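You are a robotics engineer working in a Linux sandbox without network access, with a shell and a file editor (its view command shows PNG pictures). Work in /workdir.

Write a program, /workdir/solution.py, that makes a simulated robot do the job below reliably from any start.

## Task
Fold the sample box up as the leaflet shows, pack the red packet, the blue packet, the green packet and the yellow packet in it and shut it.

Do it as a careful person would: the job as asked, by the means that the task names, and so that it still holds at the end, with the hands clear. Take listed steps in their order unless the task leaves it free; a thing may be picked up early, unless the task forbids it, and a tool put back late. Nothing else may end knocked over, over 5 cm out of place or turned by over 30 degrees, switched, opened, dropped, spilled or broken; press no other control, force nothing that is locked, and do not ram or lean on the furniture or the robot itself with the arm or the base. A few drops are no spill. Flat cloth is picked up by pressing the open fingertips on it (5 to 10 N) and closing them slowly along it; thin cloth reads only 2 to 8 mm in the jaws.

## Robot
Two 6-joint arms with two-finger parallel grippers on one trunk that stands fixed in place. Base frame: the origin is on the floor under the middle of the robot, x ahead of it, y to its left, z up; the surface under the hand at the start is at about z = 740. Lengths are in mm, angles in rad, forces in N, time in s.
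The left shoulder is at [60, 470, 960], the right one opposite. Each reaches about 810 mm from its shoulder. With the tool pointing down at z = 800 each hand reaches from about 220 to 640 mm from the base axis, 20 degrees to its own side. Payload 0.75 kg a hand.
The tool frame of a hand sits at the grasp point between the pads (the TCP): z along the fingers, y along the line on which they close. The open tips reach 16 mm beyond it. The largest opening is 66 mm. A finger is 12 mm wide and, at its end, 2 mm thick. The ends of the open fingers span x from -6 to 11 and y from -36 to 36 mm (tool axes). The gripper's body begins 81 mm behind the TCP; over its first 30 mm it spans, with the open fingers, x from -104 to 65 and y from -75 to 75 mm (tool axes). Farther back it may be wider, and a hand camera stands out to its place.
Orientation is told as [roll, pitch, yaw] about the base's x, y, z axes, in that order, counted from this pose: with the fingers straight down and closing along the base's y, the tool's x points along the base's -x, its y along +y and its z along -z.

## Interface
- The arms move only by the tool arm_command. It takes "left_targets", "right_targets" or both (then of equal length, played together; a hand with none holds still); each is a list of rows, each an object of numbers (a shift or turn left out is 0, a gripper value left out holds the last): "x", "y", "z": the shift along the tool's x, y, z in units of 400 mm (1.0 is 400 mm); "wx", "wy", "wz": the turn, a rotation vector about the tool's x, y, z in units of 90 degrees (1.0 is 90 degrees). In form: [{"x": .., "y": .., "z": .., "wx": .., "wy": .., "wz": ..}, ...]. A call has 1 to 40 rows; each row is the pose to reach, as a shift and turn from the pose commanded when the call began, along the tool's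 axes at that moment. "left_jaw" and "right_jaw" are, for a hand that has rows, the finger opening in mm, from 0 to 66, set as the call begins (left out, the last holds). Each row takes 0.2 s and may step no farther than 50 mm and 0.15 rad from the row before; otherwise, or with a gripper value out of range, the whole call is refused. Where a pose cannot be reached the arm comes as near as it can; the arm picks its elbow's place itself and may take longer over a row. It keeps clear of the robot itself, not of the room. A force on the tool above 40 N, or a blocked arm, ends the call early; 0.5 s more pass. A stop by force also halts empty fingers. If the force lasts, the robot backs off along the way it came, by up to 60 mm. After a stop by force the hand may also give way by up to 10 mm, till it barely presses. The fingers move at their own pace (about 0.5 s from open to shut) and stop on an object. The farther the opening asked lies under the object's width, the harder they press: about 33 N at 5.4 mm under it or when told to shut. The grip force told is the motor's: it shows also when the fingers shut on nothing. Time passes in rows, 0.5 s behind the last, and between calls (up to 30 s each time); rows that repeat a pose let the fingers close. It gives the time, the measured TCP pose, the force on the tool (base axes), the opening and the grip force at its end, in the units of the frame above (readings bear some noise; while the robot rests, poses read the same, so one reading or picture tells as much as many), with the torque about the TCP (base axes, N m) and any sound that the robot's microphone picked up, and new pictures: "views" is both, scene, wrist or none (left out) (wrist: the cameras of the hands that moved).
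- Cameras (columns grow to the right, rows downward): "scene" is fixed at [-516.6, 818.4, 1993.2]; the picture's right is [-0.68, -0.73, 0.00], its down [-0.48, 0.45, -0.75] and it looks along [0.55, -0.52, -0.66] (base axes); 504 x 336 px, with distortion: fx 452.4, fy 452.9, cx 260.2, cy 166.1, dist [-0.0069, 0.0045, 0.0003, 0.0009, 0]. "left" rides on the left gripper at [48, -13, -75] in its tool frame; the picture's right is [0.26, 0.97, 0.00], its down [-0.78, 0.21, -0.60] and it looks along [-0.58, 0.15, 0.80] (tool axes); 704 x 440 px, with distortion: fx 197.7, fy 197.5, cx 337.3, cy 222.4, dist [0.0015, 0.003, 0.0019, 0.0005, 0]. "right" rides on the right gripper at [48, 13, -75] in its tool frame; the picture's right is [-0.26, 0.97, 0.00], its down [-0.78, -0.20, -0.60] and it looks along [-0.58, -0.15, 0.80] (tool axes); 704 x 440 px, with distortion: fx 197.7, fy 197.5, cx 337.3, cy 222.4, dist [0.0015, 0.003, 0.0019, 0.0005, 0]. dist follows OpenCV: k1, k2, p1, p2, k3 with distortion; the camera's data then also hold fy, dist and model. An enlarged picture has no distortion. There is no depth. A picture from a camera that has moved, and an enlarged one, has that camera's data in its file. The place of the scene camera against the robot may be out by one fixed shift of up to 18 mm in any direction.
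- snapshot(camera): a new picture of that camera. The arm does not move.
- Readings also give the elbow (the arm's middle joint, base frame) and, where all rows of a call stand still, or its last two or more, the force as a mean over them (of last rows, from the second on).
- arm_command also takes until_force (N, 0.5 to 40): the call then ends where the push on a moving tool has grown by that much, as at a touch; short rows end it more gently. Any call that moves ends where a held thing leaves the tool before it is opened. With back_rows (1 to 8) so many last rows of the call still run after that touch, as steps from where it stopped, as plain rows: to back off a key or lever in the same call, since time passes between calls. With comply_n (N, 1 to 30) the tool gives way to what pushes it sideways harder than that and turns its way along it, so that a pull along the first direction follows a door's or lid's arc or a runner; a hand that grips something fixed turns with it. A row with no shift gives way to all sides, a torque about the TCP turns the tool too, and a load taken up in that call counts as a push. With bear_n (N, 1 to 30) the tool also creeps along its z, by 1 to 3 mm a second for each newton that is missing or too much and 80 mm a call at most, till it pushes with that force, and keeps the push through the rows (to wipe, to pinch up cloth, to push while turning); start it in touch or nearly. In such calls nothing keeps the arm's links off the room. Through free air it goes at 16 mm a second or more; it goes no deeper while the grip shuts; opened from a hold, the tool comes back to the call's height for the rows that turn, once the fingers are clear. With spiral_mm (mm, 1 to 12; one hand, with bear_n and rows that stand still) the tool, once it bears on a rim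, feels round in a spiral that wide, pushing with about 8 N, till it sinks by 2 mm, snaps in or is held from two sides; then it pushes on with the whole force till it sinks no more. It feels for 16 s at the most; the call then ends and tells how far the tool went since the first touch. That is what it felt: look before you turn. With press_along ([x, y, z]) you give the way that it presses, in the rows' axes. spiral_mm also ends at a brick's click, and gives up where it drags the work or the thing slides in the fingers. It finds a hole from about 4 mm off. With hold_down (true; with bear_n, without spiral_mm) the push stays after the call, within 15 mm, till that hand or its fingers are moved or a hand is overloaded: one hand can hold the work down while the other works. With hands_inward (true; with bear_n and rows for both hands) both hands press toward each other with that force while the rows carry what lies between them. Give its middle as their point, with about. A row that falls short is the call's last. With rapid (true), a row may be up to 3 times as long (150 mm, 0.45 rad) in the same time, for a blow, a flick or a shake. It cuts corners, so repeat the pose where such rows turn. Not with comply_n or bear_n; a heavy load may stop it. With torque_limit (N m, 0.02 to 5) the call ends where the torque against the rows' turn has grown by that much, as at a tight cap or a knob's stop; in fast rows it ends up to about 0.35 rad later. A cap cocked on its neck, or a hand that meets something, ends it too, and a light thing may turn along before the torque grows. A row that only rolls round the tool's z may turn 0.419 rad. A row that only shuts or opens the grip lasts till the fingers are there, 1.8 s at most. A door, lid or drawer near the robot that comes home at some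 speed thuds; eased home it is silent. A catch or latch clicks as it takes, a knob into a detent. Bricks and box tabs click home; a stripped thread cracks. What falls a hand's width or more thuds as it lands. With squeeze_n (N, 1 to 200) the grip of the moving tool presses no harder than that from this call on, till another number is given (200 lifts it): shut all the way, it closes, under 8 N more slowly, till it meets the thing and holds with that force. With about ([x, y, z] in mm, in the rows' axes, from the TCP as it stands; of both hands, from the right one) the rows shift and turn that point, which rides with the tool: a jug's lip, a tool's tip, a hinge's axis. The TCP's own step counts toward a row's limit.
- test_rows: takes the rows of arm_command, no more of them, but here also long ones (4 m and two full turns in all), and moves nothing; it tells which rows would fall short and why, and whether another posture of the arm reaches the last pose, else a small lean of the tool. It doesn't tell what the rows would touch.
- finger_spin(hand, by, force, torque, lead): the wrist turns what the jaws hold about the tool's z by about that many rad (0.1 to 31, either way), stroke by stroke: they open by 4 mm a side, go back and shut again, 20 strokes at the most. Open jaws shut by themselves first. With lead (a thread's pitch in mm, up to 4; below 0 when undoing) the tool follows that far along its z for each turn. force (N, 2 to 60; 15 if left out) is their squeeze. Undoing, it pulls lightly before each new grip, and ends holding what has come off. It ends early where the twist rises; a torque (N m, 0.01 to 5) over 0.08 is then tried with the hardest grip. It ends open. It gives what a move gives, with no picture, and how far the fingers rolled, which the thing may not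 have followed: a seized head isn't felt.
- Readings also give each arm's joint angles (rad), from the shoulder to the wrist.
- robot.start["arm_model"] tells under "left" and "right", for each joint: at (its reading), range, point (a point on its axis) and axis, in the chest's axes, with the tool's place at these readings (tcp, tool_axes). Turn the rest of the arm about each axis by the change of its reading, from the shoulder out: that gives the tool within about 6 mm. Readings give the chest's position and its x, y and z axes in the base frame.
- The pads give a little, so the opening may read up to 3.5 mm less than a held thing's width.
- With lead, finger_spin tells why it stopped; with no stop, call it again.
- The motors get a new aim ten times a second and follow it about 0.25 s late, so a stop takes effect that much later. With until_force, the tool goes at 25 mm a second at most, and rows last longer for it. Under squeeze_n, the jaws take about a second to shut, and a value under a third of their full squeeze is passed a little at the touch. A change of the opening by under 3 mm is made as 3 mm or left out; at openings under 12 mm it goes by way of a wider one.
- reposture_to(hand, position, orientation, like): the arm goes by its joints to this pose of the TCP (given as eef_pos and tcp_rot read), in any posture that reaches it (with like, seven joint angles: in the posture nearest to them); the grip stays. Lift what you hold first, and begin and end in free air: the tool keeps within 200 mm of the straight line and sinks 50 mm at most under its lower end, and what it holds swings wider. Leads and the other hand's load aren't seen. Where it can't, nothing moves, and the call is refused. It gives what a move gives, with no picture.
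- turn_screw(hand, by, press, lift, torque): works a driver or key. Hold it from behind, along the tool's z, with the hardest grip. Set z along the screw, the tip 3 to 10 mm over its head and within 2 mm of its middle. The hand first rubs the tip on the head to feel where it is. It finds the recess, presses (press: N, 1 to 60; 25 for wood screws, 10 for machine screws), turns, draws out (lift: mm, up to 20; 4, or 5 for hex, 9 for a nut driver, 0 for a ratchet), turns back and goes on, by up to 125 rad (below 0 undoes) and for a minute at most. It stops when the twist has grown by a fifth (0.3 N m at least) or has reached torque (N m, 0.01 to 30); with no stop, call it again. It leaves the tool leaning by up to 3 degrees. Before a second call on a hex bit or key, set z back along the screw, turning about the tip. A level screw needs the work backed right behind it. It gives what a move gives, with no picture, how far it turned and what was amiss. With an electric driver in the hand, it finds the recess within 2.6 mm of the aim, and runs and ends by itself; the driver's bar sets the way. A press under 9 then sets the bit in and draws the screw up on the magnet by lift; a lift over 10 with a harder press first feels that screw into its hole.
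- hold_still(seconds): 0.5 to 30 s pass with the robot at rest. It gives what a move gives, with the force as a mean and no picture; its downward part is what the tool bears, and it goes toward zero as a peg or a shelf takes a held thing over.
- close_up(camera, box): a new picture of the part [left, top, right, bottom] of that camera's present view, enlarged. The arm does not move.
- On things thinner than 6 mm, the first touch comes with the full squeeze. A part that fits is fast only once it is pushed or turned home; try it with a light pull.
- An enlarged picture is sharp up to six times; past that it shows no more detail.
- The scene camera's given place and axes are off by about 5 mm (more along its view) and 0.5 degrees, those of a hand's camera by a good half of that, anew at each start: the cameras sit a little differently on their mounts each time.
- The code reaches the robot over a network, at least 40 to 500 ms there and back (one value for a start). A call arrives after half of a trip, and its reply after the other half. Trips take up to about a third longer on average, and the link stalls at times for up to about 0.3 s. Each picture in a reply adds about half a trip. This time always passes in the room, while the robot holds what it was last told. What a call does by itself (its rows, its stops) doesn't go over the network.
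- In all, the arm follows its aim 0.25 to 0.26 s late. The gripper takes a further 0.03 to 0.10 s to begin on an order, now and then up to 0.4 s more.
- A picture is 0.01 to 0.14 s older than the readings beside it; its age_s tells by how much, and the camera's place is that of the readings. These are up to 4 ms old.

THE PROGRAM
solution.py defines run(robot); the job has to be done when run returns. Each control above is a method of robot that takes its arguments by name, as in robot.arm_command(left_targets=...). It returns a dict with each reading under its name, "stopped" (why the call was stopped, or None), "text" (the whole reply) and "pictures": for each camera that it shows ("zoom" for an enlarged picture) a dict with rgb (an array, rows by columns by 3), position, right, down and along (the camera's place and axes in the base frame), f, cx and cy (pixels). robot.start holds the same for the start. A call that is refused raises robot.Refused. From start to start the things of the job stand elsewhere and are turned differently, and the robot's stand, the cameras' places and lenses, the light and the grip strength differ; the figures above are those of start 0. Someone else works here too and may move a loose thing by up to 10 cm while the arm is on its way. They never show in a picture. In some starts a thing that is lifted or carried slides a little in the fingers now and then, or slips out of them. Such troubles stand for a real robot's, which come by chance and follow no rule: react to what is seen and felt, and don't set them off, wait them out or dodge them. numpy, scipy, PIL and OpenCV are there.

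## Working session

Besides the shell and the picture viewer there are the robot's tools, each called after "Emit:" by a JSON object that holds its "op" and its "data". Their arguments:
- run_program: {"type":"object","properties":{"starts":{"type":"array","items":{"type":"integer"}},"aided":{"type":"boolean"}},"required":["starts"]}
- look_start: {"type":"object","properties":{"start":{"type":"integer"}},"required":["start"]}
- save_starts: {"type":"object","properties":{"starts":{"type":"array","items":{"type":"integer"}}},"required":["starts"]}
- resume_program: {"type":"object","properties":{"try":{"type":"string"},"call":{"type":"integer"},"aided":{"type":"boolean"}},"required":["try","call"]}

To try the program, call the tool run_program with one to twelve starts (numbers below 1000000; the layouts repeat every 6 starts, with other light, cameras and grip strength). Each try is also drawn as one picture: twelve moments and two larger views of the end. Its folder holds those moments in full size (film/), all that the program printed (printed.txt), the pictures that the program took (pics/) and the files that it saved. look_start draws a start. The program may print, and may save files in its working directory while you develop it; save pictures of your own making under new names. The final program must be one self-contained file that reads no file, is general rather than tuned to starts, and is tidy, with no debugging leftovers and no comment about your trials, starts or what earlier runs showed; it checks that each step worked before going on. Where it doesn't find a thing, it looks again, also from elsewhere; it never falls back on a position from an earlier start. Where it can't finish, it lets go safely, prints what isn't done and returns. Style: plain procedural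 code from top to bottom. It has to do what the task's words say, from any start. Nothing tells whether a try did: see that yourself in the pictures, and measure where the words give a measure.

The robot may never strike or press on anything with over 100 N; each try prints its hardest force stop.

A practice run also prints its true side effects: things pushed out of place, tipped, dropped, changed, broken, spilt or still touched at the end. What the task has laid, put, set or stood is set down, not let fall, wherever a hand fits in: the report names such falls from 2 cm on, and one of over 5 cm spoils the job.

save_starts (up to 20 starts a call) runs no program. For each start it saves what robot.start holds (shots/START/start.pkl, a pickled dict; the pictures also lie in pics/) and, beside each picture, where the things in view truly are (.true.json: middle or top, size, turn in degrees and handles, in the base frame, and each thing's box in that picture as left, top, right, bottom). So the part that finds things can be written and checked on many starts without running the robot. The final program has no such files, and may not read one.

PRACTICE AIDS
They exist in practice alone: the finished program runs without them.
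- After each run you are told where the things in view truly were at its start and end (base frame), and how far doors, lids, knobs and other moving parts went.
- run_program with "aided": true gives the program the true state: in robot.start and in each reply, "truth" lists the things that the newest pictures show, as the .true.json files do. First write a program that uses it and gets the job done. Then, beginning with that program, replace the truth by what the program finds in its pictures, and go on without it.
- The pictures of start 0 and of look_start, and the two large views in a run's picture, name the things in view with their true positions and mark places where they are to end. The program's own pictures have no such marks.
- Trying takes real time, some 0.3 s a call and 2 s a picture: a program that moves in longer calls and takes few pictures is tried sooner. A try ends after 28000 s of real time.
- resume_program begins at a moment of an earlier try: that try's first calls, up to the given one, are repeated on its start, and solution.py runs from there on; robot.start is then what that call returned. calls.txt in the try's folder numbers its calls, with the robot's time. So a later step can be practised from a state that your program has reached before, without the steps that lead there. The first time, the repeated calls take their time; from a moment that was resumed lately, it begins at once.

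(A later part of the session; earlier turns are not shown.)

```bash
cd /workdir; cat dev/s1.py
```

```text
"""Folds the sample box, packs the four packets in it and shuts it.

Lengths are in mm. A pose is a 4x4 matrix; a hand's pose is that of the point between its fingertips.
The box frame sits in the middle of the floor panel, with y towards the lid and x across.
"""
import itertools

import cv2
import numpy as np
from scipy.optimize import least_squares
from scipy.spatial.transform import Rotation

rad, inv, norm = np.radians, np.linalg.inv, np.linalg.norm
HANDS = ("left", "right")
COLOURS = ("red", "blue", "green", "yellow")
TABLE = 740.0
DOWN = np.array([0, 0, -1.0])

link = {}                           # the robot and its last reply
arms = {h: {} for h in HANDS}       # calibration and present command of each arm
box = {"place": None, "angle": {}}  # x, y and yaw of the box; the angle of each crease in degrees
packets = {}                        # pose and size of each packet


# ---------------------------------------------------------------- geometry

def rx(a):
    c, s = np.cos(a), np.sin(a)
    return np.array([[1, 0, 0], [0, c, -s], [0, s, c]])


def ry(a):
    c, s = np.cos(a), np.sin(a)
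    return np.array([[c, 0, s], [0, 1, 0], [-s, 0, c]])


def rz(a):
    c, s = np.cos(a), np.sin(a)
    return np.array([[c, -s, 0], [s, c, 0], [0, 0, 1]])


def pose(axes, position=(0, 0, 0)):
    m = np.eye(4)
    m[:3, :3], m[:3, 3] = axes, position
    return m


def shift(x=0, y=0, z=0):
    return pose(np.eye(3), (x, y, z))


def moved(m, points):
    return np.asarray(points, float) @ m[:3, :3].T + m[:3, 3]


def twist(v, about=np.zeros(3)):
    """The motion that turns by the rotation vector v[3:] about a point and shifts by v[:3]."""
    r = Rotation.from_rotvec(v[3:6]).as_matrix()
    return pose(r, v[:3] + about - r @ about)


def turn(axis, degrees, about):
    return twist(np.r_[0, 0, 0, axis * rad(degrees)], about)


def diff(a, b):
    return np.r_[a[:3, 3] - b[:3, 3], Rotation.from_matrix(a[:3, :3] @ b[:3, :3].T).as_rotvec()]


def blend(a, b, part):
    return twist(diff(b, a) * part, a[:3, 3]) @ a


def tool(position, pointing, closing):
    z = np.array(pointing, float) / norm(pointing)
    y = np.array(closing, float) - z * np.dot(closing, z)
    y /= norm(y)
    return pose(np.column_stack([np.cross(y, z), y, z]), position)


def between(a, b, degrees):
    return a * np.cos(rad(degrees)) + b * np.sin(rad(degrees))


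# ---------------------------------------------------------------- the arms

SHOULDER = {"left": np.array([60, 470, 960.0]), "right": np.array([60, -470, 960.0])}
MIRROR = {"left": -1, "right": 1}
UPPER_ARM, FOREARM, WRIST_TO_TCP, TCP_TO_TIP = np.array([59.6, 0, 300.0]), 300.0, 199.75, 16.0
LOWEST = np.array([-3.054, -1.815, 0.035, -3.054, -1.8326, -3.054])
HIGHEST = np.array([3.054, 1.2217, 3.107, 3.054, 2.199, 3.054])
STIFFNESS = np.array([55, 280, 240, 80, 120, 30.0])  # N m per rad
UPRIGHT = np.diag([-1.0, 1, -1])
BENCH = np.array([430, 0, TABLE])
# Expected size of the errors in six joint readings, the camera's mount and the arm's mount.
CALIBRATION_SPREAD = np.r_[.025, .012, .012, .06, .04, .06, 2.5, 2.5, 2.5, .004, .004, .004,
                           15, 15, 4, .006, .006, .04]


def linkage(h, q):
    """The TCP pose, the joint axes and a point on each axis."""
    s = MIRROR[h]
    r1 = rz(s * q[0])
    r2 = r1 @ ry(q[1])
    r3 = r2 @ ry(q[2])
    r4 = r3 @ rz(s * q[3])
    r5 = r4 @ ry(q[4])
    elbow = SHOULDER[h] + r2 @ UPPER_ARM
    wrist = elbow + r3[:, 2] * FOREARM
    axes = np.array([s * r1[:, 2], r1[:, 1], r2[:, 1], s * r3[:, 2], r4[:, 1], s * r5[:, 2]])
    points = np.array([SHOULDER[h], SHOULDER[h], elbow, wrist, wrist, wrist])
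    return pose(r5 @ rz(s * q[5]), wrist + r5[:, 2] * WRIST_TO_TCP), axes, points


def forward(h, q):
    return linkage(h, q)[0]


def jacobian(h, q):
    tcp, axes, points = linkage(h, q)
    return np.vstack([np.cross(axes, tcp[:3, 3] - points).T, axes.T])


def inverse(h, tcp):
    s, upper = MIRROR[h], norm(UPPER_ARM)
    x, y, z = tcp[:3, 3] - WRIST_TO_TCP * tcp[:3, 2] - SHOULDER[h]
    c = (x * x + y * y + z * z - upper ** 2 - FOREARM ** 2) / (2 * upper * FOREARM)
    if c > 1:
        return None
    waist, bend, crank = np.arctan2(y, x), np.arccos(c), np.arctan2(UPPER_ARM[0], UPPER_ARM[2])
    lift = np.arctan2(np.hypot(x, y), z) - np.arctan2(FOREARM * np.sin(bend), upper + FOREARM * c)
    w = (rz(waist) @ ry(lift + bend)).T @ tcp[:3, :3]
    return np.array([s * waist, lift - crank, bend + crank, s * np.arctan2(w[1, 2], w[0, 2]),
                     np.arccos(np.clip(w[2, 2], -1, 1)), s * np.arctan2(w[2, 1], -w[2, 0])])


def gravity(h, q):
    """The torque of the arm's own weight at each joint."""
    tcp, axes, points = linkage(h, q)
    masses = ((0.6 * points[2] + 0.4 * points[1], 0.8, 2), (0.5 * (points[2] + points[3]), 0.75, 3),
              (points[3] + tcp[:3, 2] * 90, 0.8, 6))
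    return sum((np.cross(centre - points, DOWN * 9.81e-3 * kg) * axes).sum(1) * (np.arange(6) < carriers)
               for centre, kg, carriers in masses)


def call(name, **arguments):
    reply = getattr(link["robot"], name)(**arguments)
    if "left_eef_pos" in reply:
        link["reply"] = reply
    return reply


def width(h):
    return link["reply"][h + "_width"]


def reading(h):
    reply = link["reply"]
    return pose(Rotation.from_euler("xyz", reply[h + "_tcp_rot"]).as_matrix() @ UPRIGHT, reply[h + "_eef_pos"])


def joints(h):
    """The joint readings, refined by the finer reading of the TCP."""
    q = np.array(link["reply"][h + "_joint angles"])[[0, 1, 3, 4, 5, 6]]
    weight = np.repeat([1 / 0.1, 1 / 0.0004], 3)
    j = jacobian(h, q) * weight[:, None]
    return q + np.linalg.solve(j.T @ j + np.eye(6) / 0.0007 ** 2, j.T @ (diff(reading(h), forward(h, q)) * weight))


def true_tcp(h, q, errors):
    return twist(errors[12:], BENCH) @ forward(h, q + errors[:6])


def camera_pose(h, q, errors):
    return true_tcp(h, q, errors) @ arms[h]["mount"] @ twist(errors[6:12])


def tip_at(h, q):
    return true_tcp(h, q, arms[h]["errors"]) @ shift(z=TCP_TO_TIP)


def tip(h):
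    return tip_at(h, joints(h))


def aim(h):
    return tip_at(h, arms[h]["q"])


def joints_for(h, target):
    """The joint readings at which the fingertips truly stand at the target."""
    arm = arms[h]
    q = inverse(h, arm["unmount"] @ target @ shift(z=-TCP_TO_TIP))
    return None if q is None else q - arm["errors"][:6]


def start_arms():
    for h, arm in arms.items():
        q = joints(h)
        # lag: friction band and sag of each joint, and the offset of the robot's own command frame
        lag = np.r_[3.5, 13, 8, 2, 2, 4.5, 0, 2.8, 3, 14, 5, 0, np.zeros(6)] / 1000
        spread = np.r_[1, 2, 2, 1, 1, 1.5, .01, .5, 1, 5, 5, .01, 3000, 3000, 4000, 4, 4, 4] / 1000
        arm.update(q=q, errors=np.zeros(18), unmount=np.eye(4), sightings=[], way=np.zeros(6), bias=np.zeros(6),
                   push=np.zeros(3), lag=lag, lag_cov=np.diag(spread ** 2),
                   mount=inv(reading(h)) @ picture_pose(link["reply"]["pictures"][h]),
                   sent=pose(UPRIGHT, forward(h, q - lag[6:12] * gravity(h, q))[:3, 3]))


def command(h):
    """The pose to command so that the soft joints reach their aim and exert the wanted push."""
    arm = arms[h]
    q, lag = arm["q"], arm["lag"]
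    tcp, axes, points = linkage(h, q)
    torque = np.cross(axes, moved(tcp, (0, 0, TCP_TO_TIP)) - points) @ arm["push"] / 1000
    lead = lag[:6] * arm["way"] - lag[6:12] * gravity(h, q) + arm["bias"] + torque / STIFFNESS
    return inv(twist(lag[12:], BENCH)) @ forward(h, q + lead)


def learn_lag(h):
    """Kalman update of the lag model from where a free move came to rest."""
    arm, q = arms[h], joints(h)
    use = np.abs(arm["way"]) > 0.99
    if q[2] < 0.5 or abs(q[4]) < 0.25 or not use.any():
        return
    lever = np.eye(6)
    lever[:3, 3:] = np.cross(np.eye(3), forward(h, q)[:3, 3] - BENCH).T
    model = np.hstack([np.diag(arm["way"]), -np.diag(gravity(h, q)), -np.linalg.solve(jacobian(h, q), lever)])[use]
    miss = (arm["q"] - q + arm["bias"])[use]
    noise = np.diag((np.array([2, 3, 5, 4, 4, 4])[use] / 1000) ** 2)
    cov = arm["lag_cov"]
    if miss @ np.linalg.solve(model @ cov @ model.T + noise, miss) > 25:
        cov[12:, 12:] += np.diag([15, 15, 15, .02, .02, .02]) ** 2
    gain = cov @ model.T @ inv(model @ cov @ model.T + noise)
    arm["lag"] = arm["lag"] + gain @ miss
    arm["lag_cov"] = cov - gain @ model @ cov


def row(origin, target):
    step = diff(inv(origin) @ target, np.eye(4)) / np.repeat([400, np.pi / 2], 3)
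    return dict(zip(("x", "y", "z", "wx", "wy", "wz"), step.tolist()))


def resume_after_stop(moving, stopped):
    """A stop or a row that fell short makes the measured pose the commanded one."""
    for h in HANDS if stopped else moving:
        arm, q = arms[h], joints(h)
        if h in moving:
            arm["q"] = q
        if stopped and arm["push"][2] > -6:
            sag = arm["lag"][6:12] * gravity(h, q)
            q = q - np.sign(sag) * np.maximum(np.abs(sag) - arm["lag"][:6], 0)
        arm["sent"] = inv(twist(arm["lag"][12:], BENCH)) @ forward(h, q)
        arm["lag_cov"][12:, 12:] += np.diag([6, 6, 6, .01, .01, .01]) ** 2
    holders = {h: [command(h)] * 2 for h in HANDS if h not in moving}
    if stopped and holders:
        send(holders)


def send(commands, **options):
    """Plays a list of commanded poses for each hand; returns why the move ended early, if it did."""
    rows = {h: [arms[h]["sent"]] for h in commands}
    for step in zip(*commands.values()):
        ends = {h: (rows[h][-1], target) for h, target in zip(commands, step)}
        parts = 1 + max(int(max(norm(d[:3]) / 46, norm(d[3:]) / 0.14)) for d in (diff(*e) for e in ends.values()))
        for h in commands:
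            rows[h] += [blend(*ends[h], (i + 1) / parts) for i in range(parts)]
    for first in range(1, len(rows[next(iter(rows))]), 40):
        batch = {h: rows[h][first:first + 40] for h in rows}
        targets = {h + "_targets": [row(arms[h]["sent"], p) for p in batch[h]] for h in batch}
        reply = call("arm_command", **targets, **options)
        for h in batch:
            arms[h]["sent"] = batch[h][-1]
        if reply["stopped"] or "short" in reply["text"]:
            log("STOP", reply["stopped"], [t for t in reply["text"].split("\n") if "short" in t])  #dev
            resume_after_stop(commands, reply["stopped"])
            return reply["stopped"] or "the arm fell short"
    return None


def go_together(paths, pushes=None, step=28, rate=0.1, rest=0, free=False, **options):
    """Moves the hands through equally long lists of poses, each with the given pushes."""
    pushes = pushes or {}
    commands = {h: [] for h in paths}
    for i in range(len(next(iter(paths.values())))):
        origin = {h: (aim(h), arms[h]["push"]) for h in paths}
        gaps = [diff(paths[h][i], origin[h][0]) for h in paths]
        parts = max(1, *[int(np.ceil(max(norm(d[:3]) / step, norm(d[3:]) / rate) - 1e-6)) for d in gaps])
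        for h, part in itertools.product(paths, np.arange(1, parts + 1) / parts):
            arm, (start, push) = arms[h], origin[h]
            q = joints_for(h, blend(start, paths[h][i], part))
            if q is None or (q < LOWEST).any() or (q > HIGHEST).any():
                for g in paths:
                    arms[g]["q"] = joints(g)
                raise RuntimeError(f"the {h} hand cannot reach there")
            change = q - arm["q"]
            arm["way"] = np.clip(arm["way"] + change / 0.002, -1, 1)
            arm["bias"] = arm["bias"] * np.exp(-np.abs(change).max() / 0.3)
            arm["q"] = q
            if h in pushes:
                arm["push"] = push + (pushes[h][i] - push) * part
            commands[h].append(command(h))
    early = send({h: c + c[-1:] * rest for h, c in commands.items()}, **options)
    if early and "held thing" in early:  # a flap that leaves the fingers does not end the move
        h = next(iter(paths))
        here = np.argmin([norm(diff(p, aim(h)) * np.repeat([1, 100], 3)) for p in paths[h]])
        on = min(here + 1, len(paths[h]) - 1)
        go_together({g: p[on:] for g, p in paths.items()}, {g: p[on:] for g, p in pushes.items()}, step, rate, rest)
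    elif early:
        raise RuntimeError(early)
    elif free:
        for h in paths:
            learn_lag(h)


def go(h, path, push=None, jaw=None, **options):
    """Moves one hand to a pose or through a list of poses."""
    path = path if isinstance(path, list) else [path]
    if jaw is not None:
        options[h + "_jaw"] = float(np.clip(jaw, 0, 66))
    go_together({h: path}, None if push is None else {h: np.broadcast_to(push, (len(path), 3))}, **options)


def set_jaw(h, opening, **options):
    send({h: [arms[h]["sent"]]}, **{h + "_jaw": float(np.clip(opening, 0, 66))}, **options)


def press(h, force):
    arm = arms[h]
    torque = jacobian(h, arm["q"])[:3].T @ force / 1000
    arm["push"], arm["way"] = force, np.where(np.abs(torque) > 0.3, np.sign(torque), arm["way"])
    send({h: [command(h)] * 2})


def wait(seconds):
    call("hold_still", seconds=seconds)


def travel(h, target, jaw=None):
    """Goes up, across by the joints above everything on the table, and down to the target."""
    height = max(TABLE + 110, obstacles()[:, 2].max(initial=0) + 45)

    def above(p):
        for part in np.linspace(1, 0, 6):
            raised = shift(z=part * max(0, height - p[2, 3])) @ p
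            q = joints_for(h, raised)
            if q is not None and q[4] > 0.1 and q[2] > 0.4:
                break
        if q is None:
            raise RuntimeError(f"the {h} hand cannot reach there")
        return raised, q

    (start, a), (_, b) = above(aim(h)), above(target)
    across = [tip_at(h, q) for q in np.linspace(a, b, int(np.abs(b - a).max() / 0.07) + 2)[1:]]
    go(h, [start] + across + [target], push=np.zeros(3), jaw=jaw, step=36, rate=0.12, free=True)


def lift_off(h, height=60):
    go(h, aim(h), push=np.zeros(3))
    go(h, shift(z=height) @ aim(h), free=True)
```

```bash
cd /workdir; cat dev/s2.py
```

```text
# ---------------------------------------------------------------- the box

HALF = 1.5  # half the thickness of the card


def mirrored(outline):
    return [(-x, y) for x, y in outline[::-1]]


def symmetric(half):
    return half + mirrored(half)


# name: (parent, point on the crease, direction of the crease, outline), all on the flat blank
PANELS = {
    "floor": (None, (0, 0), (1, 0), symmetric([(101.5, -81.5), (101.5, 81.5)])),
    "front": ("floor", (0, -81.5), (-1, 0), symmetric([(103, -131.5), (103, -81.5)])),
    "top": ("front", (0, -131.5), (-1, 0), symmetric([(99, -138), (99, -131.5)])),
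    "inner": ("top", (0, -138), (-1, 0), symmetric([(96, -187.5), (98.7, -138)])),
    "back": ("floor", (0, 81.5), (1, 0), symmetric([(101.5, 81.5), (101.5, 132)])),
    "lid": ("back", (0, 132), (1, 0), symmetric([(97, 132), (97, 284.5)])),
    "tuck": ("lid", (0, 284.5), (1, 0), symmetric([(91.7, 284.5), (80.3, 326)])),
}
for sign, end, flip in ((-1, "near", mirrored), (1, "far", list)):
    PANELS[f"{end} side"] = ("floor", (sign * 101.5, 0), (0, -sign),
                             flip([(101.5, -79), (151.7, -79), (151.7, 79), (101.5, 79)]))
    PANELS[f"{end} front ear"] = (f"{end} side", (0, -78.5), (-1, 0), flip(
        [(104.7, -139), (139.5, -139), (149.5, -119.3), (149.5, -78.5), (104.7, -78.5)]))
    PANELS[f"{end} back ear"] = (f"{end} side", (0, 78.5), (1, 0), flip(
        [(104.7, 78.5), (149.5, 78.5), (149.5, 115.8), (139.3, 135.5), (104.7, 135.5)]))
    PANELS[f"{end} wing"] = ("lid", (sign * 97, 0), (0, -sign), flip(
        [(97, 138), (105.7, 139.7), (113.3, 144.7), (122, 154.4), (131.2, 168.3), (139, 184.2), (139, 261.3),
         (97, 277.8)]))
    PANELS[f"{end} tab"] = ("inner", (0, -187.5), (-1, 0), flip(
        [(40, -190.7), (72, -190.7), (72, -187.5), (40, -187.5)]))
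NAMES = list(PANELS)
CREASES = [n for n in NAMES[1:] if "tab" not in n]


def with_children(name):
    return [name] + [c for n in NAMES if PANELS[n][0] == name for c in with_children(n)]


def rim(name, spacing):
    """Points along the outline of a panel, with the direction of the outline at each."""
    corners = np.array(PANELS[name][3], float)
    points = []
    for a, b in zip(corners, np.roll(corners, -1, 0)):
        count = max(1, int(norm(b - a) / spacing))
        points += [np.r_[a + (b - a) * (i + 0.5) / count, (b - a) / norm(b - a)] for i in range(count)]
    return np.array(points)


def on_panel(name, points):
    corners = np.array(PANELS[name][3], float)
    edges = np.roll(corners, -1, 0) - corners
    return (((points[:, None] - corners) * edges[:, ::-1] * (1, -1)).sum(-1) < 0).all(1)


def box_frame(place=None):
    x, y, yaw = box["place"] if place is None else place
    return pose(rz(yaw), (x, y, TABLE + HALF))


def panel_frames(angles=None, place=None):
    """For each panel, the motion from the flat blank to the table, with some crease angles replaced."""
    angle = {**box["angle"], **(angles or {})}
    frames = {"floor": box_frame(place)}
    for name in NAMES[1:]:
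        parent, point, (ax, ay), _ = PANELS[name]
        a, point = rad(angle.get(name, 0)), np.r_[point, 0]
        r = rx(ax * a) if ax else ry(ay * a)
        frames[name] = frames[parent] @ pose(r, point - r @ point)
    return frames


def crease(name, along=0, frames=None):
    """A point on a crease, its direction, and the outward and inward directions of the parent panel."""
    parent, point, direction, _ = PANELS[name]
    frame = (frames or panel_frames())[parent]
    axis, up = frame[:3, :2] @ direction, frame[:3, 2]
    return moved(frame, np.r_[point + along * np.abs(direction), 0]), axis, np.cross(up, axis), up


RIM = np.vstack([np.column_stack([rim(n, 4), np.full(len(rim(n, 4)), i)]) for i, n in enumerate(NAMES)])
SLABS = {n: np.array([(x, y, z) for x, y in PANELS[n][3] for z in (-HALF, HALF)]) for n in NAMES}
CARRIES = np.array([[n in with_children(c) for c in CREASES] for n in NAMES])


def packet_corners(packet):
    unit = np.array(list(itertools.product((-0.5, 0.5), (-0.5, 0.5), (0, 1))))
    return moved(packet["pose"], unit * packet["size"])


def obstacles(but=()):
    """Points on everything that stands up from the table."""
    frames = panel_frames()
    points = np.vstack([moved(frames[n], np.vstack([np.c_[rim(n, 25)[:, :2], np.zeros(len(rim(n, 25)))], SLABS[n]]))
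                        for n in NAMES if n not in but] + [packet_corners(p) for p in packets.values()])
    return points[points[:, 2] > TABLE + 8]


# ---------------------------------------------------------------- seeing

def picture_pose(picture):
    axes = np.column_stack([picture["right"], picture["down"], picture["along"]])
    return pose(Rotation.from_matrix(axes).as_matrix(), picture["position"])


def make_view(picture, camera):
    """A picture with its camera pose and its colours, balanced on the teal cloth of the table."""
    rgb = cv2.GaussianBlur(picture["rgb"].astype(np.float32), (0, 0), 0.8) + 4
    red, green, blue = np.moveaxis(rgb, 2, 0)
    warm, sandy, lit = np.log(red / green), np.log(green / blue), rgb.max(2) > 28
    cloth = (warm < -0.18) & (np.abs(sandy) < 0.25) & lit
    if cloth.mean() > 0.03:
        warm, sandy = warm - np.median(warm[cloth]) - 0.32, sandy - np.median(sandy[cloth]) + 0.05
    card = (warm > 0.12) & (sandy > 0.21) & lit
    cloth = (warm < -0.08) & (np.abs(sandy - 0.05) < 0.24) & lit
    masks = {"red": (warm > 0.8) & (sandy < 0.22), "blue": (warm < -0.12) & (sandy < -0.24),
             "green": (warm < -0.3) & (sandy > 0.25), "yellow": (warm < 0.45) & (sandy > 0.95)}
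    return {"picture": picture, "camera": camera, "contrast": red - green,
            "tone": card.astype(np.float32) - cloth, **{c: mask & lit for c, mask in masks.items()}}


def take_view(name):
    picture = call("snapshot", camera=name)["pictures"][name]
    camera = camera_pose(name, joints(name), arms[name]["errors"]) if name in HANDS else picture_pose(picture)
    return make_view(picture, camera)


def project(view, points):
    """Pixels of points, and the points in the camera's frame."""
    p, camera = view["picture"], view["camera"]
    local = (points - camera[:3, 3]) @ camera[:3, :3]
    x, y = (np.clip(local[..., i] / np.maximum(local[..., 2], 1), -20, 20) for i in (0, 1))
    k1, k2, p1, p2, k3 = p.get("dist", np.zeros(5))
    r = np.minimum(x * x + y * y, 6)
    gain = 1 + r * (k1 + r * (k2 + r * k3))
    x, y = x * gain + 2 * p1 * x * y + p2 * (r + 2 * x * x), y * gain + p1 * (r + 2 * y * y) + 2 * p2 * x * y
    return np.stack([p["cx"] + p["f"] * x, p["cy"] + p.get("fy", p["f"]) * y], -1), local


def sample(image, pixels, smooth=False):
    """Values of an image at pixels; zero outside it."""
    if smooth:
        return cv2.remap(image, pixels.astype(np.float32), None, cv2.INTER_LINEAR, borderMode=cv2.BORDER_REPLICATE)
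    u, v = np.moveaxis(np.rint(pixels).astype(int), -1, 0)
    rows, columns = image.shape
    return image[v % rows, u % columns] * ((u >= 0) & (u < columns) & (v >= 0) & (v < rows))


def render(view, frames, names=NAMES, mask=None):
    """The mask of the pixels that the panels cover."""
    mask = np.zeros(view["tone"].shape, np.uint8) if mask is None else mask.copy()
    for name in names:
        corners = SLABS[name]
        halves = (corners + np.roll(corners, 2, 0)) / 2
        pixels, local = project(view, moved(frames[name], np.vstack([corners, halves])))
        if (local[:, 2] > 5).sum() > 3:
            cv2.fillConvexPoly(mask, cv2.convexHull(np.int32(pixels[local[:, 2] > 5] * 16)), 1, shift=4)
    return mask


def silhouette(view, frames):
    """Points on the outline of the box as a camera sees it: panel, position, pixel and outward direction."""
    panel = RIM[:, 4].astype(int)
    m = np.array([frames[n] for n in NAMES])[panel]
    middle = np.einsum("nij,nj->ni", m[:, :3, :2], RIM[:, :2]) + m[:, :3, 3]
    along, face = np.einsum("nij,nj->ni", m[:, :3, :2], RIM[:, 2:4]), m[:, :3, 2]
    pixel = project(view, middle)[0]
    out = (project(view, middle + along)[0] - pixel)[:, ::-1] * (1, -1)
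    out /= norm(out, axis=1, keepdims=True) + 1e-9

    def outwards(direction):
        return np.sign(((project(view, middle + direction)[0] - pixel) * out).sum(1))[:, None]

    out *= outwards(np.cross(along, face))
    points = middle + face * HALF * outwards(face)
    pixel, local = project(view, points)
    keep = (local[:, 2] > 25) & (pixel > 4).all(1) & (pixel < np.array(view["tone"].shape[::-1]) - 5).all(1)
    keep &= sample(render(view, frames), pixel + 2.2 * out) == 0
    return panel[keep], points[keep], pixel[keep], out[keep]


def match_edges(view, frames, reach):
    """For each outline point, the nearest place within reach where card gives way to cloth."""
    panel, points, pixel, out = silhouette(view, frames)
    if not len(panel):
        return panel, points, pixel, out
    offsets = np.arange(-reach - 3, reach + 4.0)
    lines = pixel[:, None] + offsets[:, None] * out[:, None]
    profile, tone = sample(view["contrast"], lines, smooth=True), sample(view["tone"], lines)
    slope = profile[:, :-2] - profile[:, 2:]
    before, here, after = slope[:, 1:-3], slope[:, 2:-2], slope[:, 3:-1]
    edge = (here >= before) & (here > after) & (here > 0.4 * (profile[:, :-6] - profile[:, 6:]))
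    edge &= (tone[:, :-6] > 0) & (tone[:, 6:] < 0)
    at = np.arange(len(panel)), np.where(edge, np.abs(offsets[3:-3]), np.inf).argmin(1)
    fraction = 0.5 * (before - after)[at] / np.minimum((before - 2 * here + after)[at], -1e-6)
    found, seen = edge.any(1), pixel + (offsets[3:-3][at[1]] + fraction)[:, None] * out
    return panel[found], points[found], seen[found], out[found]


def fit(views, reaches, place_spread, angle_spread, camera_spread):
    """Adjusts the box and the cameras until the outline meets the edges in the pictures.

    The spreads tell how far each may be off. Returns the information matrix and the misses in pixels.
    """
    shared = 3 + len(CREASES)
    spread = np.r_[place_spread, place_spread, place_spread / 150, rad([angle_spread.get(n, 0) for n in CREASES]),
                   np.tile(np.repeat(camera_spread, 3), len(views))] + 1e-6
    change, prior = np.zeros(len(spread)), np.diag(spread ** -2.0)
    for reach in reaches:
        frames = panel_frames()
        pivots, axes = np.array([crease(n, 0, frames)[:2] for n in CREASES]).transpose(1, 0, 2)
        slopes, misses = [], []
        for i, view in enumerate(views):
            panel, points, seen, out = match_edges(view, frames, reach)
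            pixel, local = project(view, points)
            camera, depth = view["camera"], local[:, 2:]
            pull = np.c_[out, -(out * local[:, :2]).sum(1, keepdims=True) / depth] @ camera[:3, :3].T
            pull *= view["picture"]["f"] / depth
            j = np.zeros((len(points), len(spread)))
            j[:, :2], j[:, 2] = pull[:, :2], np.cross(points - frames["floor"][:3, 3], pull)[:, 2]
            j[:, 3:shared] = (np.cross(axes, points[:, None] - pivots) * pull[:, None]).sum(-1) * CARRIES[panel]
            j[:, shared + 6 * i:shared + 6 * i + 6] = -np.c_[pull, np.cross(points - camera[:3, 3], pull)]
            slopes.append(j)
            misses.append(((pixel - seen) * out).sum(1))
        j, miss, step = np.vstack(slopes), np.concatenate(misses), np.zeros(len(spread))
        for narrowing in (3, 4.5, 6, 7.5):
            scale = max(reach / narrowing, 0.5)
            weight = 1 / (1 + ((miss + j @ step) / scale) ** 2) ** 2 / scale ** 2
            information = j.T @ (j * weight[:, None]) + prior
            step = -np.linalg.solve(information, j.T @ (weight * miss) + prior @ change)
        change += step
        box["place"] = box["place"] + step[:3]
        for name, d in zip(CREASES, np.degrees(step[3:shared])):
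            box["angle"][name] = box["angle"].get(name, 0) + d
        for view, d in zip(views, step[shared:].reshape(-1, 6)):
            view["camera"] = twist(d, view["camera"][:3, 3]) @ view["camera"]
    return information, np.abs(miss + j @ step)


def mismatch(views):
    """The share of the visible outline that has cloth inside it or card outside it."""
    good = bad = 0
    for view in views:
        _, points, pixel, out = silhouette(view, panel_frames())
        margin = (2 + 3 * view["picture"]["f"] / project(view, points)[1][:, 2:]) * out
        inside, outside = sample(view["tone"], pixel - margin), sample(view["tone"], pixel + margin)
        good += ((inside > 0) & (outside < 0)).sum()
        bad += ((inside == outside) & (inside != 0)).sum()
    return (bad + 1) / (good + bad + 1)


def search_place(views, reach, step, yaw_reach, yaw_step, but=()):
    """Tries a grid of places for the one that puts the panels on card."""
    frames = panel_frames(place=np.zeros(3))
    spots = np.vstack([rim(n, 22) for n in NAMES if n not in but and "tab" not in n and n != "top"])
    owners = [n for n in NAMES if n not in but and "tab" not in n and n != "top" for _ in rim(n, 22)]
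    inset = spots[:, :2] + 4 * spots[:, :1:-1] * (-1, 1)
    points = np.array([moved(frames[n], (*p, 0)) for n, p in zip(owners, inset)])
    offsets = np.array(list(itertools.product(np.arange(-reach, reach + 1, step), repeat=2)), float)
    best = (-np.inf, None)
    for dyaw in rad(np.arange(-yaw_reach, yaw_reach + 1, yaw_step)):
        trial = (points @ rz(box["place"][2] + dyaw).T)[None] + np.c_[offsets + box["place"][:2], 0 * offsets[:, 0]][:, None]
        score = sum(sample(v["tone"], project(v, trial)[0]).sum(1) for v in views) - norm(offsets, axis=1) / 40 - abs(dyaw)
        if score.max() > best[0]:
            best = (score.max(), np.r_[offsets[score.argmax()], dyaw])
    box["place"] = box["place"] + best[1]


def search_angle(views, name):
    """Tries all angles of a crease for the one whose outline covers card and spares cloth."""
    swung, now = with_children(name), box["angle"].get(name, 0)
    still = [render(v, panel_frames(), [n for n in NAMES if n not in swung]) for v in views]

    def score(a):
        frames = panel_frames({name: a})
        return sum(v["tone"][render(v, frames, swung, mask) > 0].sum() for v, mask in zip(views, still)) - abs(a - now) / 2

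    box["angle"][name] = max([now, *range(0, 121, 4)], key=score)


def refit(views, loose=()):
    """Finds the box anew, where the named creases may have turned by any amount."""
    swung = [c for n in loose for c in with_children(n)]
    search_place(views, 24, 6, 6, 2, swung)
    fit(views, (8, 5), 8, {}, (0.1, 0.0003))
    for name in list(loose) * min(len(loose), 2):
        search_angle(views, name)
    fit(views, (6, 4, 3, 2), 4, {n: 5 if n in loose else 0.4 for n in CREASES}, (0.15, 0.0004))


def post(h):
    """The pose from which a hand overlooks the box, out of the other hand's way."""
    frame = box_frame()
    target = moved(frame, (0, 260 if h == "left" else -210, 0))
    away = moved(frame, (-40, 260 if h == "left" else -210, 0))[:2] - SHOULDER[h][:2]
    camera = np.r_[SHOULDER[h][:2] + away * np.clip(norm(away), 280, 450) / norm(away), TABLE + 375]
    across = frame[:3, 0] @ (target - camera)
    p = tool(camera, DOWN * 375 + frame[:3, 0] * across, frame[:3, 1])
    return p @ pose(ry(rad(8)) @ rz(rad(15 * MIRROR[h]) * -1)) @ shift(-48, -13 * MIRROR[h], 91)


def park(h):
    if norm(diff(aim(h), post(h)) * np.repeat([1, 300], 3)) > 30:
        travel(h, post(h), jaw=66)


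def look(*loose):
    """Takes both hands to their posts and finds the box."""
    for h in sorted(HANDS, key=lambda h: aim(h)[2, 3]):
        park(h)
    views = [take_view(h) for h in HANDS]
    keep(views, loose)  #dev
    refit(views, loose)
    if mismatch(views) > 0.15:
        log("  search wide", mismatch(views))  #dev
        search_place(views, 144, 12, 42, 6, [c for n in loose for c in with_children(n)])
        refit(views, loose)
    compare("look", mismatch(views))  #dev
    return views


def glance(h):
    """Refines the place of the box from where a hand stands."""
    views, before = [take_view(h)], box["place"]
    keep(views, ())  #dev
    fit(views, (10, 6, 3, 2), 0.6, {n: 0.3 for n in CREASES}, (0.1, 0.0003))
    compare("  glance", mismatch(views), box["place"] - before)  #dev
    if mismatch(views) > 0.4:
        raise RuntimeError("the box is not where it was")


def find_blank():
    """Finds the flat blank anywhere on the table."""
    box["place"] = np.array([420.0, 0, 0])
    views = [make_view(link["robot"].start["pictures"][h], camera_pose(h, joints(h), arms[h]["errors"])) for h in HANDS]
    for h, y in (("right", -400), ("left", 400)):
        travel(h, tool((300, y, 1000), DOWN, (0, 1, 0)), jaw=66)
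    scene = take_view("scene")
    search_place([scene] + views, 340, 20, 70, 7)
    search_place([scene], 36, 6, 9, 3)
    fit([scene], (6, 4, 3, 2), 10, {}, (0, 0))
    compare("blank", mismatch([scene]))  #dev


def calibrate_view(h):
    """Sights the flat blank and solves for the errors of the arm from all its sightings so far."""
    arm, view = arms[h], take_view(h)
    keep([view], ("cal", h, joints(h)))  #dev
    information, miss = fit([view], (30, 30, 20, 12, 8, 5, 3, 2)[2 * (len(arm["sightings"]) > 2):], 0, {}, (12, 0.07))
    if (miss < 1).sum() < 60 or (miss < 1).mean() < 0.8:
        log("cal BAD", h, len(miss), (miss < 1).sum())  #dev
        return
    cov = 9 * inv(information)[-6:, -6:] + np.diag(np.repeat([0.2, 0.001], 3)) ** 2
    arm["sightings"].append((joints(h), view["camera"], np.linalg.cholesky(inv(cov)).T))

    def misses(x):
        return np.concatenate([weight @ diff(camera_pose(h, q, x * CALIBRATION_SPREAD), camera)
                               for q, camera, weight in arm["sightings"]])

    x = arm["errors"] / CALIBRATION_SPREAD
    for tolerance in (1e9, 1e9, 30, 30):
        r = misses(x)
        j = np.column_stack([(misses(x + e * 1e-3) - r) / 1e-3 for e in np.eye(18)])
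        weight = np.repeat(1 / (1 + (r.reshape(-1, 6) ** 2).sum(1) / tolerance), 6)
        x = x - np.linalg.solve(j.T @ (j * weight[:, None]) + np.eye(18), j.T @ (weight * r) + x)
    arm["errors"] = x * CALIBRATION_SPREAD
    arm["unmount"] = inv(twist(arm["errors"][12:], BENCH))
    arm["chi"] = (misses(x).reshape(-1, 6) ** 2).sum(1)  #dev


def outward(h, point):
    away = (point - SHOULDER[h]) * (1, 1, 0)
    return away / norm(away)


def calibrate():
    """Learns where the fingertips and cameras truly are, with the flat blank as the ruler."""
    spots = (((-70, 60, 150), 5, 0, 0), ((-110, 120, 90), 25, 0.3, -60), ((-20, 90, 110), 15, -0.3, 50),
             ((20, 0, 130), 40, 0, -30), ((-100, -20, 100), 10, 0.25, -85), ((-60, 50, 70), 35, -0.25, 25))
    for h in HANDS:
        s = -MIRROR[h]
        park(h)
        calibrate_view(h)
        for (x, y, z), lean, sideways, roll in spots:
            point = moved(box_frame(), (x, s * y - 40 * (s < 0), z))
            away, closing = outward(h, point), rz(box["place"][2] + rad(s * roll))[:, 1]
            for more in range(0, 60, 5):
                target = tool(point, between(DOWN, away, lean + more) + s * sideways * np.cross(away, DOWN), closing)
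                q = joints_for(h, target)
                if q is not None and q[2] > 0.65:
                    travel(h, target)
                    calibrate_view(h)
                    break
        park(h)
        calibrate_view(h)
        log("cal", h, arms[h]["chi"], arms[h]["errors"][:6] * 1000, arms[h]["errors"][6:9], arms[h]["errors"][12:15])  #dev
        if len(arms[h]["sightings"]) < 4:
            raise RuntimeError("the blank could not be seen well enough")


PACKET_SIZES = ((76, 47, 26), (76, 26, 47), (47, 26, 76))  # lying flat, on a side, on an end
DIRECTIONS = np.array([(np.cos(a), np.sin(a)) for a in np.arange(24) * np.pi / 12])


def find_packet(colour, view):
    """Fits a cuboid round the patch of a colour; returns it with its miss in mm, or None."""
    picture, camera = view["picture"], view["camera"]
    count, labels = cv2.connectedComponents(cv2.dilate(view[colour].astype(np.uint8), np.ones((7, 7))))
    fits = []
    for label in range(1, count):
        pixels = np.argwhere((labels == label) & view[colour])[:, ::-1]
        ray = camera[:3, :3] @ np.r_[(pixels.mean(0) - (picture["cx"], picture["cy"])) / picture["f"], 1]
        depth = (TABLE + 18 - camera[2, 3]) / ray[2]
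        middle, scale = camera[:3, 3] + depth * ray, depth / picture["f"]
        if depth < 0 or len(pixels) * scale ** 2 < 300 or norm((middle - BENCH)[:2] * (1.4, 1)) > 600:
            continue
        extent = (pixels @ DIRECTIONS.T).max(0) + 0.5

        def packet(x, size):
            return {"pose": pose(rz(x[2] / 40), (x[0], x[1], TABLE + 1)), "size": np.array(size)}

        def misses(x, size):
            return ((project(view, packet_corners(packet(x, size)))[0] @ DIRECTIONS.T).max(0) - extent) * scale

        for size, yaw in itertools.product(PACKET_SIZES, (0, 60, 120)):
            found = least_squares(misses, np.r_[middle[:2], 40 * rad(yaw)], args=(size,), loss="soft_l1", max_nfev=20)
            fits.append({**packet(found.x, size), "miss": np.abs(found.fun).mean() + 0.5 * (size[2] > 26)})
    return min(fits, key=lambda f: f["miss"], default=None)
```

```bash
cd /workdir; cat dev/ops.py
```

```text
from ctl import *
import itertools
rad=np.radians
def hinge(n,ang=None):
    """origin, along, outward and upward directions of the crease of a panel"""
    par,pv,ax,_=PANELS[n];F=panel_frames(S['pose'],S['ang'] if ang is None else ang)[par]
    u=F[:3,:3]@[*ax,0];up=F[:3,2];return (F@[*pv,0,1])[:3],u,np.cross(up,u),up
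BODY=np.array([[x,y,z,1] for x in(-104,65) for y in(-75,75) for z in(-97,-127)]+[[0,0,-216,1]])
def cost(h,poses,q=None):
    q=ARM[h]['q'] if q is None else q;c=0;travel=0
    for i,P in enumerate(poses):
        n=motor(h,P@shift(z=-TIP),q)
        if n is None: return 1e9
        m=np.minimum(n-LO,HI-n).min();B=BODY@P.T
        if m<0.06 or n[4]<0.22 or abs(n[3])>2.4 or B[:,2].min()<TABLE+8 or ((B[:,0]<185)&(B[:,2]<850)).any(): return 1e9
        if i and np.abs(n-q).max()>0.9: return 1e9
        c=max(c,max(0,0.9-n[2])*4+max(0,0.5-n[4])*8+max(0,0.2-m)*5+max(0,abs(n[3])-1.5));q=n
    return c
def best(make,*options):
    top=(1e8,None)
    for o in itertools.product(*options):
        h,poses,extra=make(*o);c=cost(h,poses)+extra
        if c<top[0]: top=(c,o)
    print('best',top);return top[1]
def rail(h,z,e):
    """the finger line along +-e with the camera towards the shoulder; returns the sign"""
    return 1 if np.cross(e,z)@(SH[h]-[*S['pose'][:2],960])>0 else -1
def straddle_pose(h,n,s,lean,a,w=66,back=13,lift=0):
    c,u,o,up=hinge(n);a=rad(a);e=o*np.cos(a)+up*np.sin(a);z0=o*np.sin(a)-up*np.cos(a)
    away=np.sign(u@(c-SH[h]));z=z0*np.cos(rad(lean))+u*away*np.sin(rad(lean));k=rail(h,-up,o)
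    return tool(c-u*away*s-o*back+up*(HALF+lift),z,k*e)@shift(-9 if lean>3 else -3,k*(w/2+0.3),-1)
def straddle(h,n,N,P,top=46,th=0):
    L=FLAP[n[:4]];back=63-L*np.cos(rad(th))
    s,lean=best(lambda s,l:(h,[straddle_pose(h,n,s,l,a,back=back) for a in(0,top/2,top)],l/40+s/200),(0,30,60),range(0,56,5))
    Q=lambda a,back=back,**k:straddle_pose(h,n,s,lean,a,back=back,**k);down=np.array([0,0,-1.])
    travel(h,Q(-2.4,lift=40),**{h+'_jaw':66});go(**{h:Q(-2.4,lift=10)},step=15,free=True)
    go(**{h:Q(-2.4)},step=3);press(h,12*down)
    jaw(h,44,rows=1,squeeze_n=5);w=S['last'][h+'_width'];st(h,'squeeze')
    R=lambda a:Q(a,w=w,back=w-L*np.cos(rad(th)))
    go(**{h:R(1)},push={h:P*down},rate=.04);st(h,'1')
    go(**{h:R(4)},rate=.03,squeeze_n=N);st(h,'4')
    go(**{h:[R(a) for a in np.linspace(8,top,10)]},rate=0.08);st(h,'top')
    held=S['last'][h+'_grip_force']>3
    if held: wait(5);st(h,'held')
    go(**{h:[R(a) for a in np.linspace(top,top-15,4)]},push={h:10*down});jaw(h,66,rows=1)
    go(**{h:shift(z=35)@R(top-15)},push={h:0*down},step=10);st(h,'released')
    return held
def pinch_pose(h,n,s,lean,th,r=18,k=None):
    c,u,o,up=hinge(n);t=rad(th);d=o*np.cos(t)+up*np.sin(t);e=o*np.sin(t)-up*np.cos(t)
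    away=np.sign(u@(c-SH[h]));z=-d*np.cos(rad(lean))+u*away*np.sin(rad(lean));k=k or rail(h,-up,o)
    return tool(c-u*away*s+d*r,z,k*e)@shift(-3,0,0)
def pinch_fold(h,n,a0,a1,N=20):
    s,lean=best(lambda s,l:(h,[pinch_pose(h,n,s,l,a) for a in(a0,90,a1)],l/40+s/200),(0,30,55),range(0,56,5))
    Q=lambda a,**k:pinch_pose(h,n,s,lean,a,**k)
    go(**{h:shift(z=55)@Q(a0)},free=True,**{h+'_jaw':66});go(**{h:Q(a0)},step=10,free=True);st(h,'around')
    jaw(h,0,rows=1,squeeze_n=N);st(h,'pinched')
    go(**{h:[Q(a) for a in np.linspace(a0,a1,10)]},rate=0.08,hold=1);st(h,'bent')
    return Q
def st(h,t):
    b=S['truth']['sample box'];L=S['last'];old=S.get('shown',{});now=tang();S['shown']=dict(old,**{k:v for k,v in now.items() if abs(v-old.get(k,0))>0.7})
    f=lambda v:','.join(f'{x:.0f}' for x in v)
    print(t,' '.join(f"{k}={v:.0f}" for k,v in now.items() if abs(v-old.get(k,0))>0.7),'box',f([*b['centre'][:2],b['yaw']]),*([f"z{b['centre'][2]:.0f} tilt{b['tilt']}"] if b['tilt'] or b['centre'][2]>742 else []),*[f"{g[0]}: e {f(diff(tip_pose(g),aimed(g))[:3])} F {f(L[g+'_force'])} w{L[g+'_width']:.0f}/{L[g+'_grip_force']:.0f}" for g in ([h] if h in HANDS else HANDS)],f"t{L['t']:.0f}",*[l for l in L['text'].split('\n') if 'sound' in l])
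def fork(h,n,a0,a1,rest,N=20,w=36,r=20):
    s,lean=best(lambda s,l:(h,[pinch_pose(h,n,s,l,a,r) for a in np.linspace(a0,a1,5)],l/40+s/200),(0,30,55),range(0,56,5))
    Q=lambda a,**k:pinch_pose(h,n,s,lean,a,r,**k);c,u,o,up=hinge(n)
    go(**{h:shift(*(o*45+up*40))@Q(a0)},free=True,**{h+'_jaw':w});go(**{h:shift(*(o*45+up*4))@Q(a0)},step=15,free=True)
    go(**{h:shift(*(o*4+up*3))@Q(a0)},step=10);st(h,'around')
    jaw(h,0,rows=1,squeeze_n=N);st(h,'pinched')
    return Q
FLAP={'side':50.,'wing':42.,'tuck':41.5}
def grab_geometry(L,th,al,gap=6):
    """depth, offset, opening and contact width for taking a flap at th with the finger plane at al"""
    d=rad(al-th);a=rad(al);edge=L*np.sin(d)+1.5*np.cos(d)
    t=max(18*np.cos(d),(1.5+(edge+gap+2)*np.cos(a))/np.sin(a),(16+.75*edge/np.tan(a))*(al-th<40));face=t*np.tan(d)-1.5/np.cos(d)
    return t,(edge+face)/2,edge-face
def grab_pose(h,n,s,lean,al,t,b,k=None):
    c,u,o,up=hinge(n);a=rad(al);e=o*np.sin(a)-up*np.cos(a)
    return shift(*(e*b))@pinch_pose(h,n,s,lean,al,t,k)
def grab(h,n,th,al,al1,N=14):
    L=FLAP[n[:4]];t,b,w=grab_geometry(L,th,al);print('grab',t,b,w)
    s,lean=best(lambda s,l:(h,[grab_pose(h,n,s,l,a,t,b) for a in np.linspace(al,al1,5)],l/40+s/200),(0,30,55),range(0,56,5))
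    Q=lambda a,dt=0,db=0:grab_pose(h,n,s,lean,a,t+dt,b+db);c,u,o,up=hinge(n)
    travel(h,shift(z=20)@Q(al,45,6),**{h+'_jaw':min(66,w+30)});go(**{h:Q(al,25,7)},step=15,free=True)
    go(**{h:Q(al,3,6)},step=8);jaw(h,w+14,rows=1);go(**{h:Q(al)},step=5);st(h,'around')
    jaw(h,max(0,w-12),rows=1,squeeze_n=N);st(h,'grabbed')
    return Q
DOWN=np.array([0,0,-1.])
def carried(h,n,P,pose0):
    """tool pose for a box pose and a turn about the crease, from a grip P taken at pose0"""
    par,pv,ax,_=PANELS[n];F=panel_frames(pose0,S['ang'])[par];rel=inv(F)@P
    return lambda a,pose=None:panel_frames(S['pose'] if pose is None else pose,S['ang'])[par]@turn([*ax,0],rad(a),np.array([*pv,0.]))@rel
def pinch(h,n,th,al,top,goal=None,N=20):
    L=FLAP[n[:4]];t,b,w=grab_geometry(L,th,al);here=S['pose'];goal=here if goal is None else goal;w=abs(w)
    def plan(s,l):
        first=grab_pose(h,n,s,l,al,t,b);Q=carried(h,n,pinch_pose(h,n,s,l,al,22),here)
        return h,[first,Q(90-al)]+[Q(a-al,goal) for a in np.linspace(90,top,4)],l/40+s/200
    s,lean=best(plan,(0,30,55),range(0,56,5))
    Q=lambda dt=0,db=0:grab_pose(h,n,s,lean,al,t+dt,b+db);c,u,o,up=hinge(n)
    travel(h,shift(z=20)@Q(55),**{h+'_jaw':min(66,w+30)});go(**{h:Q(40)},step=15,free=True)
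    go(**{h:Q()},step=8);st(h,'around')
    jaw(h,0,rows=1,squeeze_n=N);st(h,'pinched')
    P=tip_pose(h);e=P[:3,1];e=e*np.sign(e@o);p=P[:3,3];rho=-(e@(c-p))/(e@o)
    S['pose']=here+[*(o[:2]*rho),0];print('pose',S['pose'],tpose(),'r',(p[2]-c[2])/np.sin(rad(al)))
    Q=carried(h,n,P,S['pose']);p0=S['pose'];S['pose']=goal
    go(**{h:[Q(a-al,p0) for a in np.linspace(al,90,3)]},push={h:2*DOWN});st(h,'upright')
    go(**{h:[Q(90-al,p0+(goal-p0)*f) for f in(.25,.5,.75,1)]},step=12);st(h,'dragged')
    return lambda a:Q(a-al)
def bend(h,Q,a0,a1): go(**{h:[Q(a) for a in np.linspace(a0,a1,int(abs(a1-a0)/5)+2)[1:]]},rate=.1,hold=1);st(h,f'bent {a1}')

def travel(h,P,high=850,**kw):
    A=ARM[h];up=lambda M:shift(z=max(0,high-M[2,3]))@M;here=aimed(h)
    def reach(M):
        for f in np.linspace(1,0,6):
            X=interp(M,up(M),f);q=motor(h,X@shift(z=-TIP),None)
            if q is not None and q[4]>0.1 and q[2]>0.4: break
        return X,q
    (a,qa),(b,qb)=reach(here),reach(P);k=int(np.abs(qb-qa).max()/0.07)+1
    return go(**{h:[a]+[true_pose(h,qa+(qb-qa)*(i+1)/k)@shift(z=TIP) for i in range(k)]+[P]},free=True,push={h:np.zeros(3)},step=36,rate=.12,**kw)
def strain(h,P,w=66):
    n=motor(h,P@shift(z=-TIP),None)
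    if n is None: return np.inf
    B=(BODY*[1,(52+w*.35)/75,1,1])@P.T;m=np.minimum(n-LO,HI-n).min()
    if n[2]<0.55 or n[4]<0.22 or abs(n[3])>2.4 or m<0.06 or B[:,2].min()<TABLE+8 or((B[:,0]<178)&(B[:,2]<850)).any(): return np.inf
    return max(0,1.0-n[2])*3+max(0,0.5-n[4])*5+max(0,0.2-m)*5+max(0,abs(n[3])-1.5)+max(0,200-B[B[:,2]<870,0].min(initial=999))/30
def fold_step(n,th,want,hold,goal=None,hands=HANDS):
    L=FLAP[n[:4]];here=S['pose'];goal=here if goal is None else goal;top=(np.inf,)
    for h,s,lean,d in itertools.product(hands,(-55,-25,25,55),(0,10,20),(0,10,20,27,34,44,48,52)):
        al=th+d
        if al<55 or(d<40 and th<36): continue
        t,b,w=grab_geometry(L,th,al);flat=d<40;G=grab_pose(h,n,s,lean,al,t,b)
        c=max(strain(h,G),strain(h,shift(z=20)@grab_pose(h,n,s,lean,al,t+45,b)))
        if c==np.inf: continue
        Q=carried(h,n,pinch_pose(h,n,s,lean,al,22) if flat else G,here);a=start=al if flat else th
        while a<want:
            k=strain(h,Q(min(a+6,want)-start,goal),3 if flat else w)
            if k==np.inf: break
            a=min(a+6,want);c=max(c,k)
        c+=(want-a)/8+lean/40+d/30
        if c<top[0]: top=(c,h,s,lean,al,a)
    c,h,s,lean,al,end=top;print('fold',n,f'{th:.0f}',np.round(top[2:]),h,round(c,1));flat=al-th<40
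    t,b,w=grab_geometry(L,th,al);w=abs(w);Q=lambda dt=0,db=0:grab_pose(h,n,s,lean,al,t+dt,b+db);c,u,o,up=hinge(n)
    if flat:
        travel(h,shift(z=20)@Q(45),**{h+'_jaw':min(66,w+28)});go(**{h:Q(38)},step=15,free=True);go(**{h:Q()},step=8)
    else:
        travel(h,shift(z=20)@Q(45,6),**{h+'_jaw':min(66,w+30)});go(**{h:Q(25,7)},step=15,free=True)
        go(**{h:Q(3,6)},step=8);jaw(h,w+14,rows=1);go(**{h:Q()},step=5)
    st(h,' around');jaw(h,0 if flat else max(0,w-12),rows=1,squeeze_n=20 if flat else 12);st(h,' grip')
    P=aimed(h);start=th
    if flat:
        P=tip_pose(h);e=P[:3,1]*np.sign(P[:3,1]@o);S['pose']=here=here+[*(o[:2]*(e@(P[:3,3]-c))/(e@o)),0];start=al
    Q=carried(h,n,P,here);a=start
    if goal is not here and flat and np.abs(goal-here).max()>0.1:
        a=np.clip(90,start,end);bend(h,lambda x:Q(x-start),start,a)
        k=int(max(np.linalg.norm((goal-here)[:2])/12,abs(goal-here)[2]/.04))+1
        go(**{h:[Q(a-start,here+(goal-here)*(i+1)/k) for i in range(k)]});S['pose']=goal;st(h,' dragged')
    R=lambda x:Q(x-start)
    go(**{h:[R(x) for x in np.linspace(a,end,int(abs(end-a)/5)+2)[1:]]},push={h:2*DOWN});wait(hold);st(h,' held')
    back=max(end*0.62+2,start if not flat else 60);back=next(x for x in np.arange(back,end+5,3) if strain(h,R(x))<np.inf);bend(h,R,end,back)
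    jaw(h,min(66,S['last'][h+'_width']+26),rows=1)
    go(**{h:shift(z=10)@R(back)@shift(z=-45)},push={h:0*DOWN},step=12);st(h,' away');S['pose']=tpose()
FINGER=np.array([[x,y*(2+.36*d),-d,1] for d in(0,5,10,15,20,25,30,40) for x in(-2.5-.2*d,9+.1*d) for y in(-1,1)])
def stance(h,p,lean):
    return tool(p,lean_out(h,p,lean),np.cross([0,0,1],lean_out(h,p,90)))
def at(x,y,z): return (boxframe(S['pose'])@[x,y,z,1])[:3]
def hold(h,x,y,least=15,F=18,w=50):
    p=at(x,y,HALF);lean=min(range(least,50,5),key=lambda l:strain(h,stance(h,p,l))+l/30);P=stance(h,p,lean)@shift(-9);print('hold',lean,strain(h,P))
    travel(h,shift(z=25)@P,**{h+'_jaw':w});go(**{h:shift(z=6)@P},step=10,free=True);go(**{h:P},step=3);press(h,F*DOWN);st(h,' hold')
def let_go(h):
    go(**{h:aimed(h)},push={h:0*DOWN});go(**{h:shift(z=80)@aimed(h)},free=True)
def ear_path(h,n,lean,angles,r=40,z=28):
    sx=1 if n[-1]=='+' else -1;sy=-1 if n[0]=='f' else 1;out=[];push=[];R=stance(h,at(sx*80,sy*90,0),lean)[:3,:3]
    for a in angles:
        F=panel_frames(S['pose'],dict(S['ang'],**{n:a}))[n];m=F[:3,2];p=(F@[sx*(101.5+z),sy*(78.5+r),-HALF,1])[:3]
        pts=FINGER[:,:3]@R.T-R[:,0]*3.3;pts=pts[pts[:,2]<50-z];out.append(T(R,p-m*(pts@m).max()-R[:,0]*3.3));push.append(m*1.5)
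    return out,push
def ear(h,n,top=132,hold=3):
    a0=S['ang'].get(n,0);A=[a0-16,a0,*np.arange(a0+10,top,10),top]
    lean=min(range(0,50,5),key=lambda l:max(strain(h,P,0) for P in ear_path(h,n,l,A[::3]+[top])[0])+l/30)
    P,F=ear_path(h,n,lean,A);print('ear',n,lean,max(strain(h,p,0) for p in P))
    travel(h,shift(z=45)@P[0],**{h+'_jaw':0});go(**{h:P[0]},step=12,free=True);st(h,' at')
    go(**{h:P[1:]},push={h:F[1:]},step=8);st(h,' pushed');wait(hold);st(h,' held')
    P,F=ear_path(h,n,lean,np.arange(top-15,55,-15));go(**{h:P},push={h:0*DOWN});go(**{h:shift(z=45)@P[-1]},free=True);st(h,' away')
```

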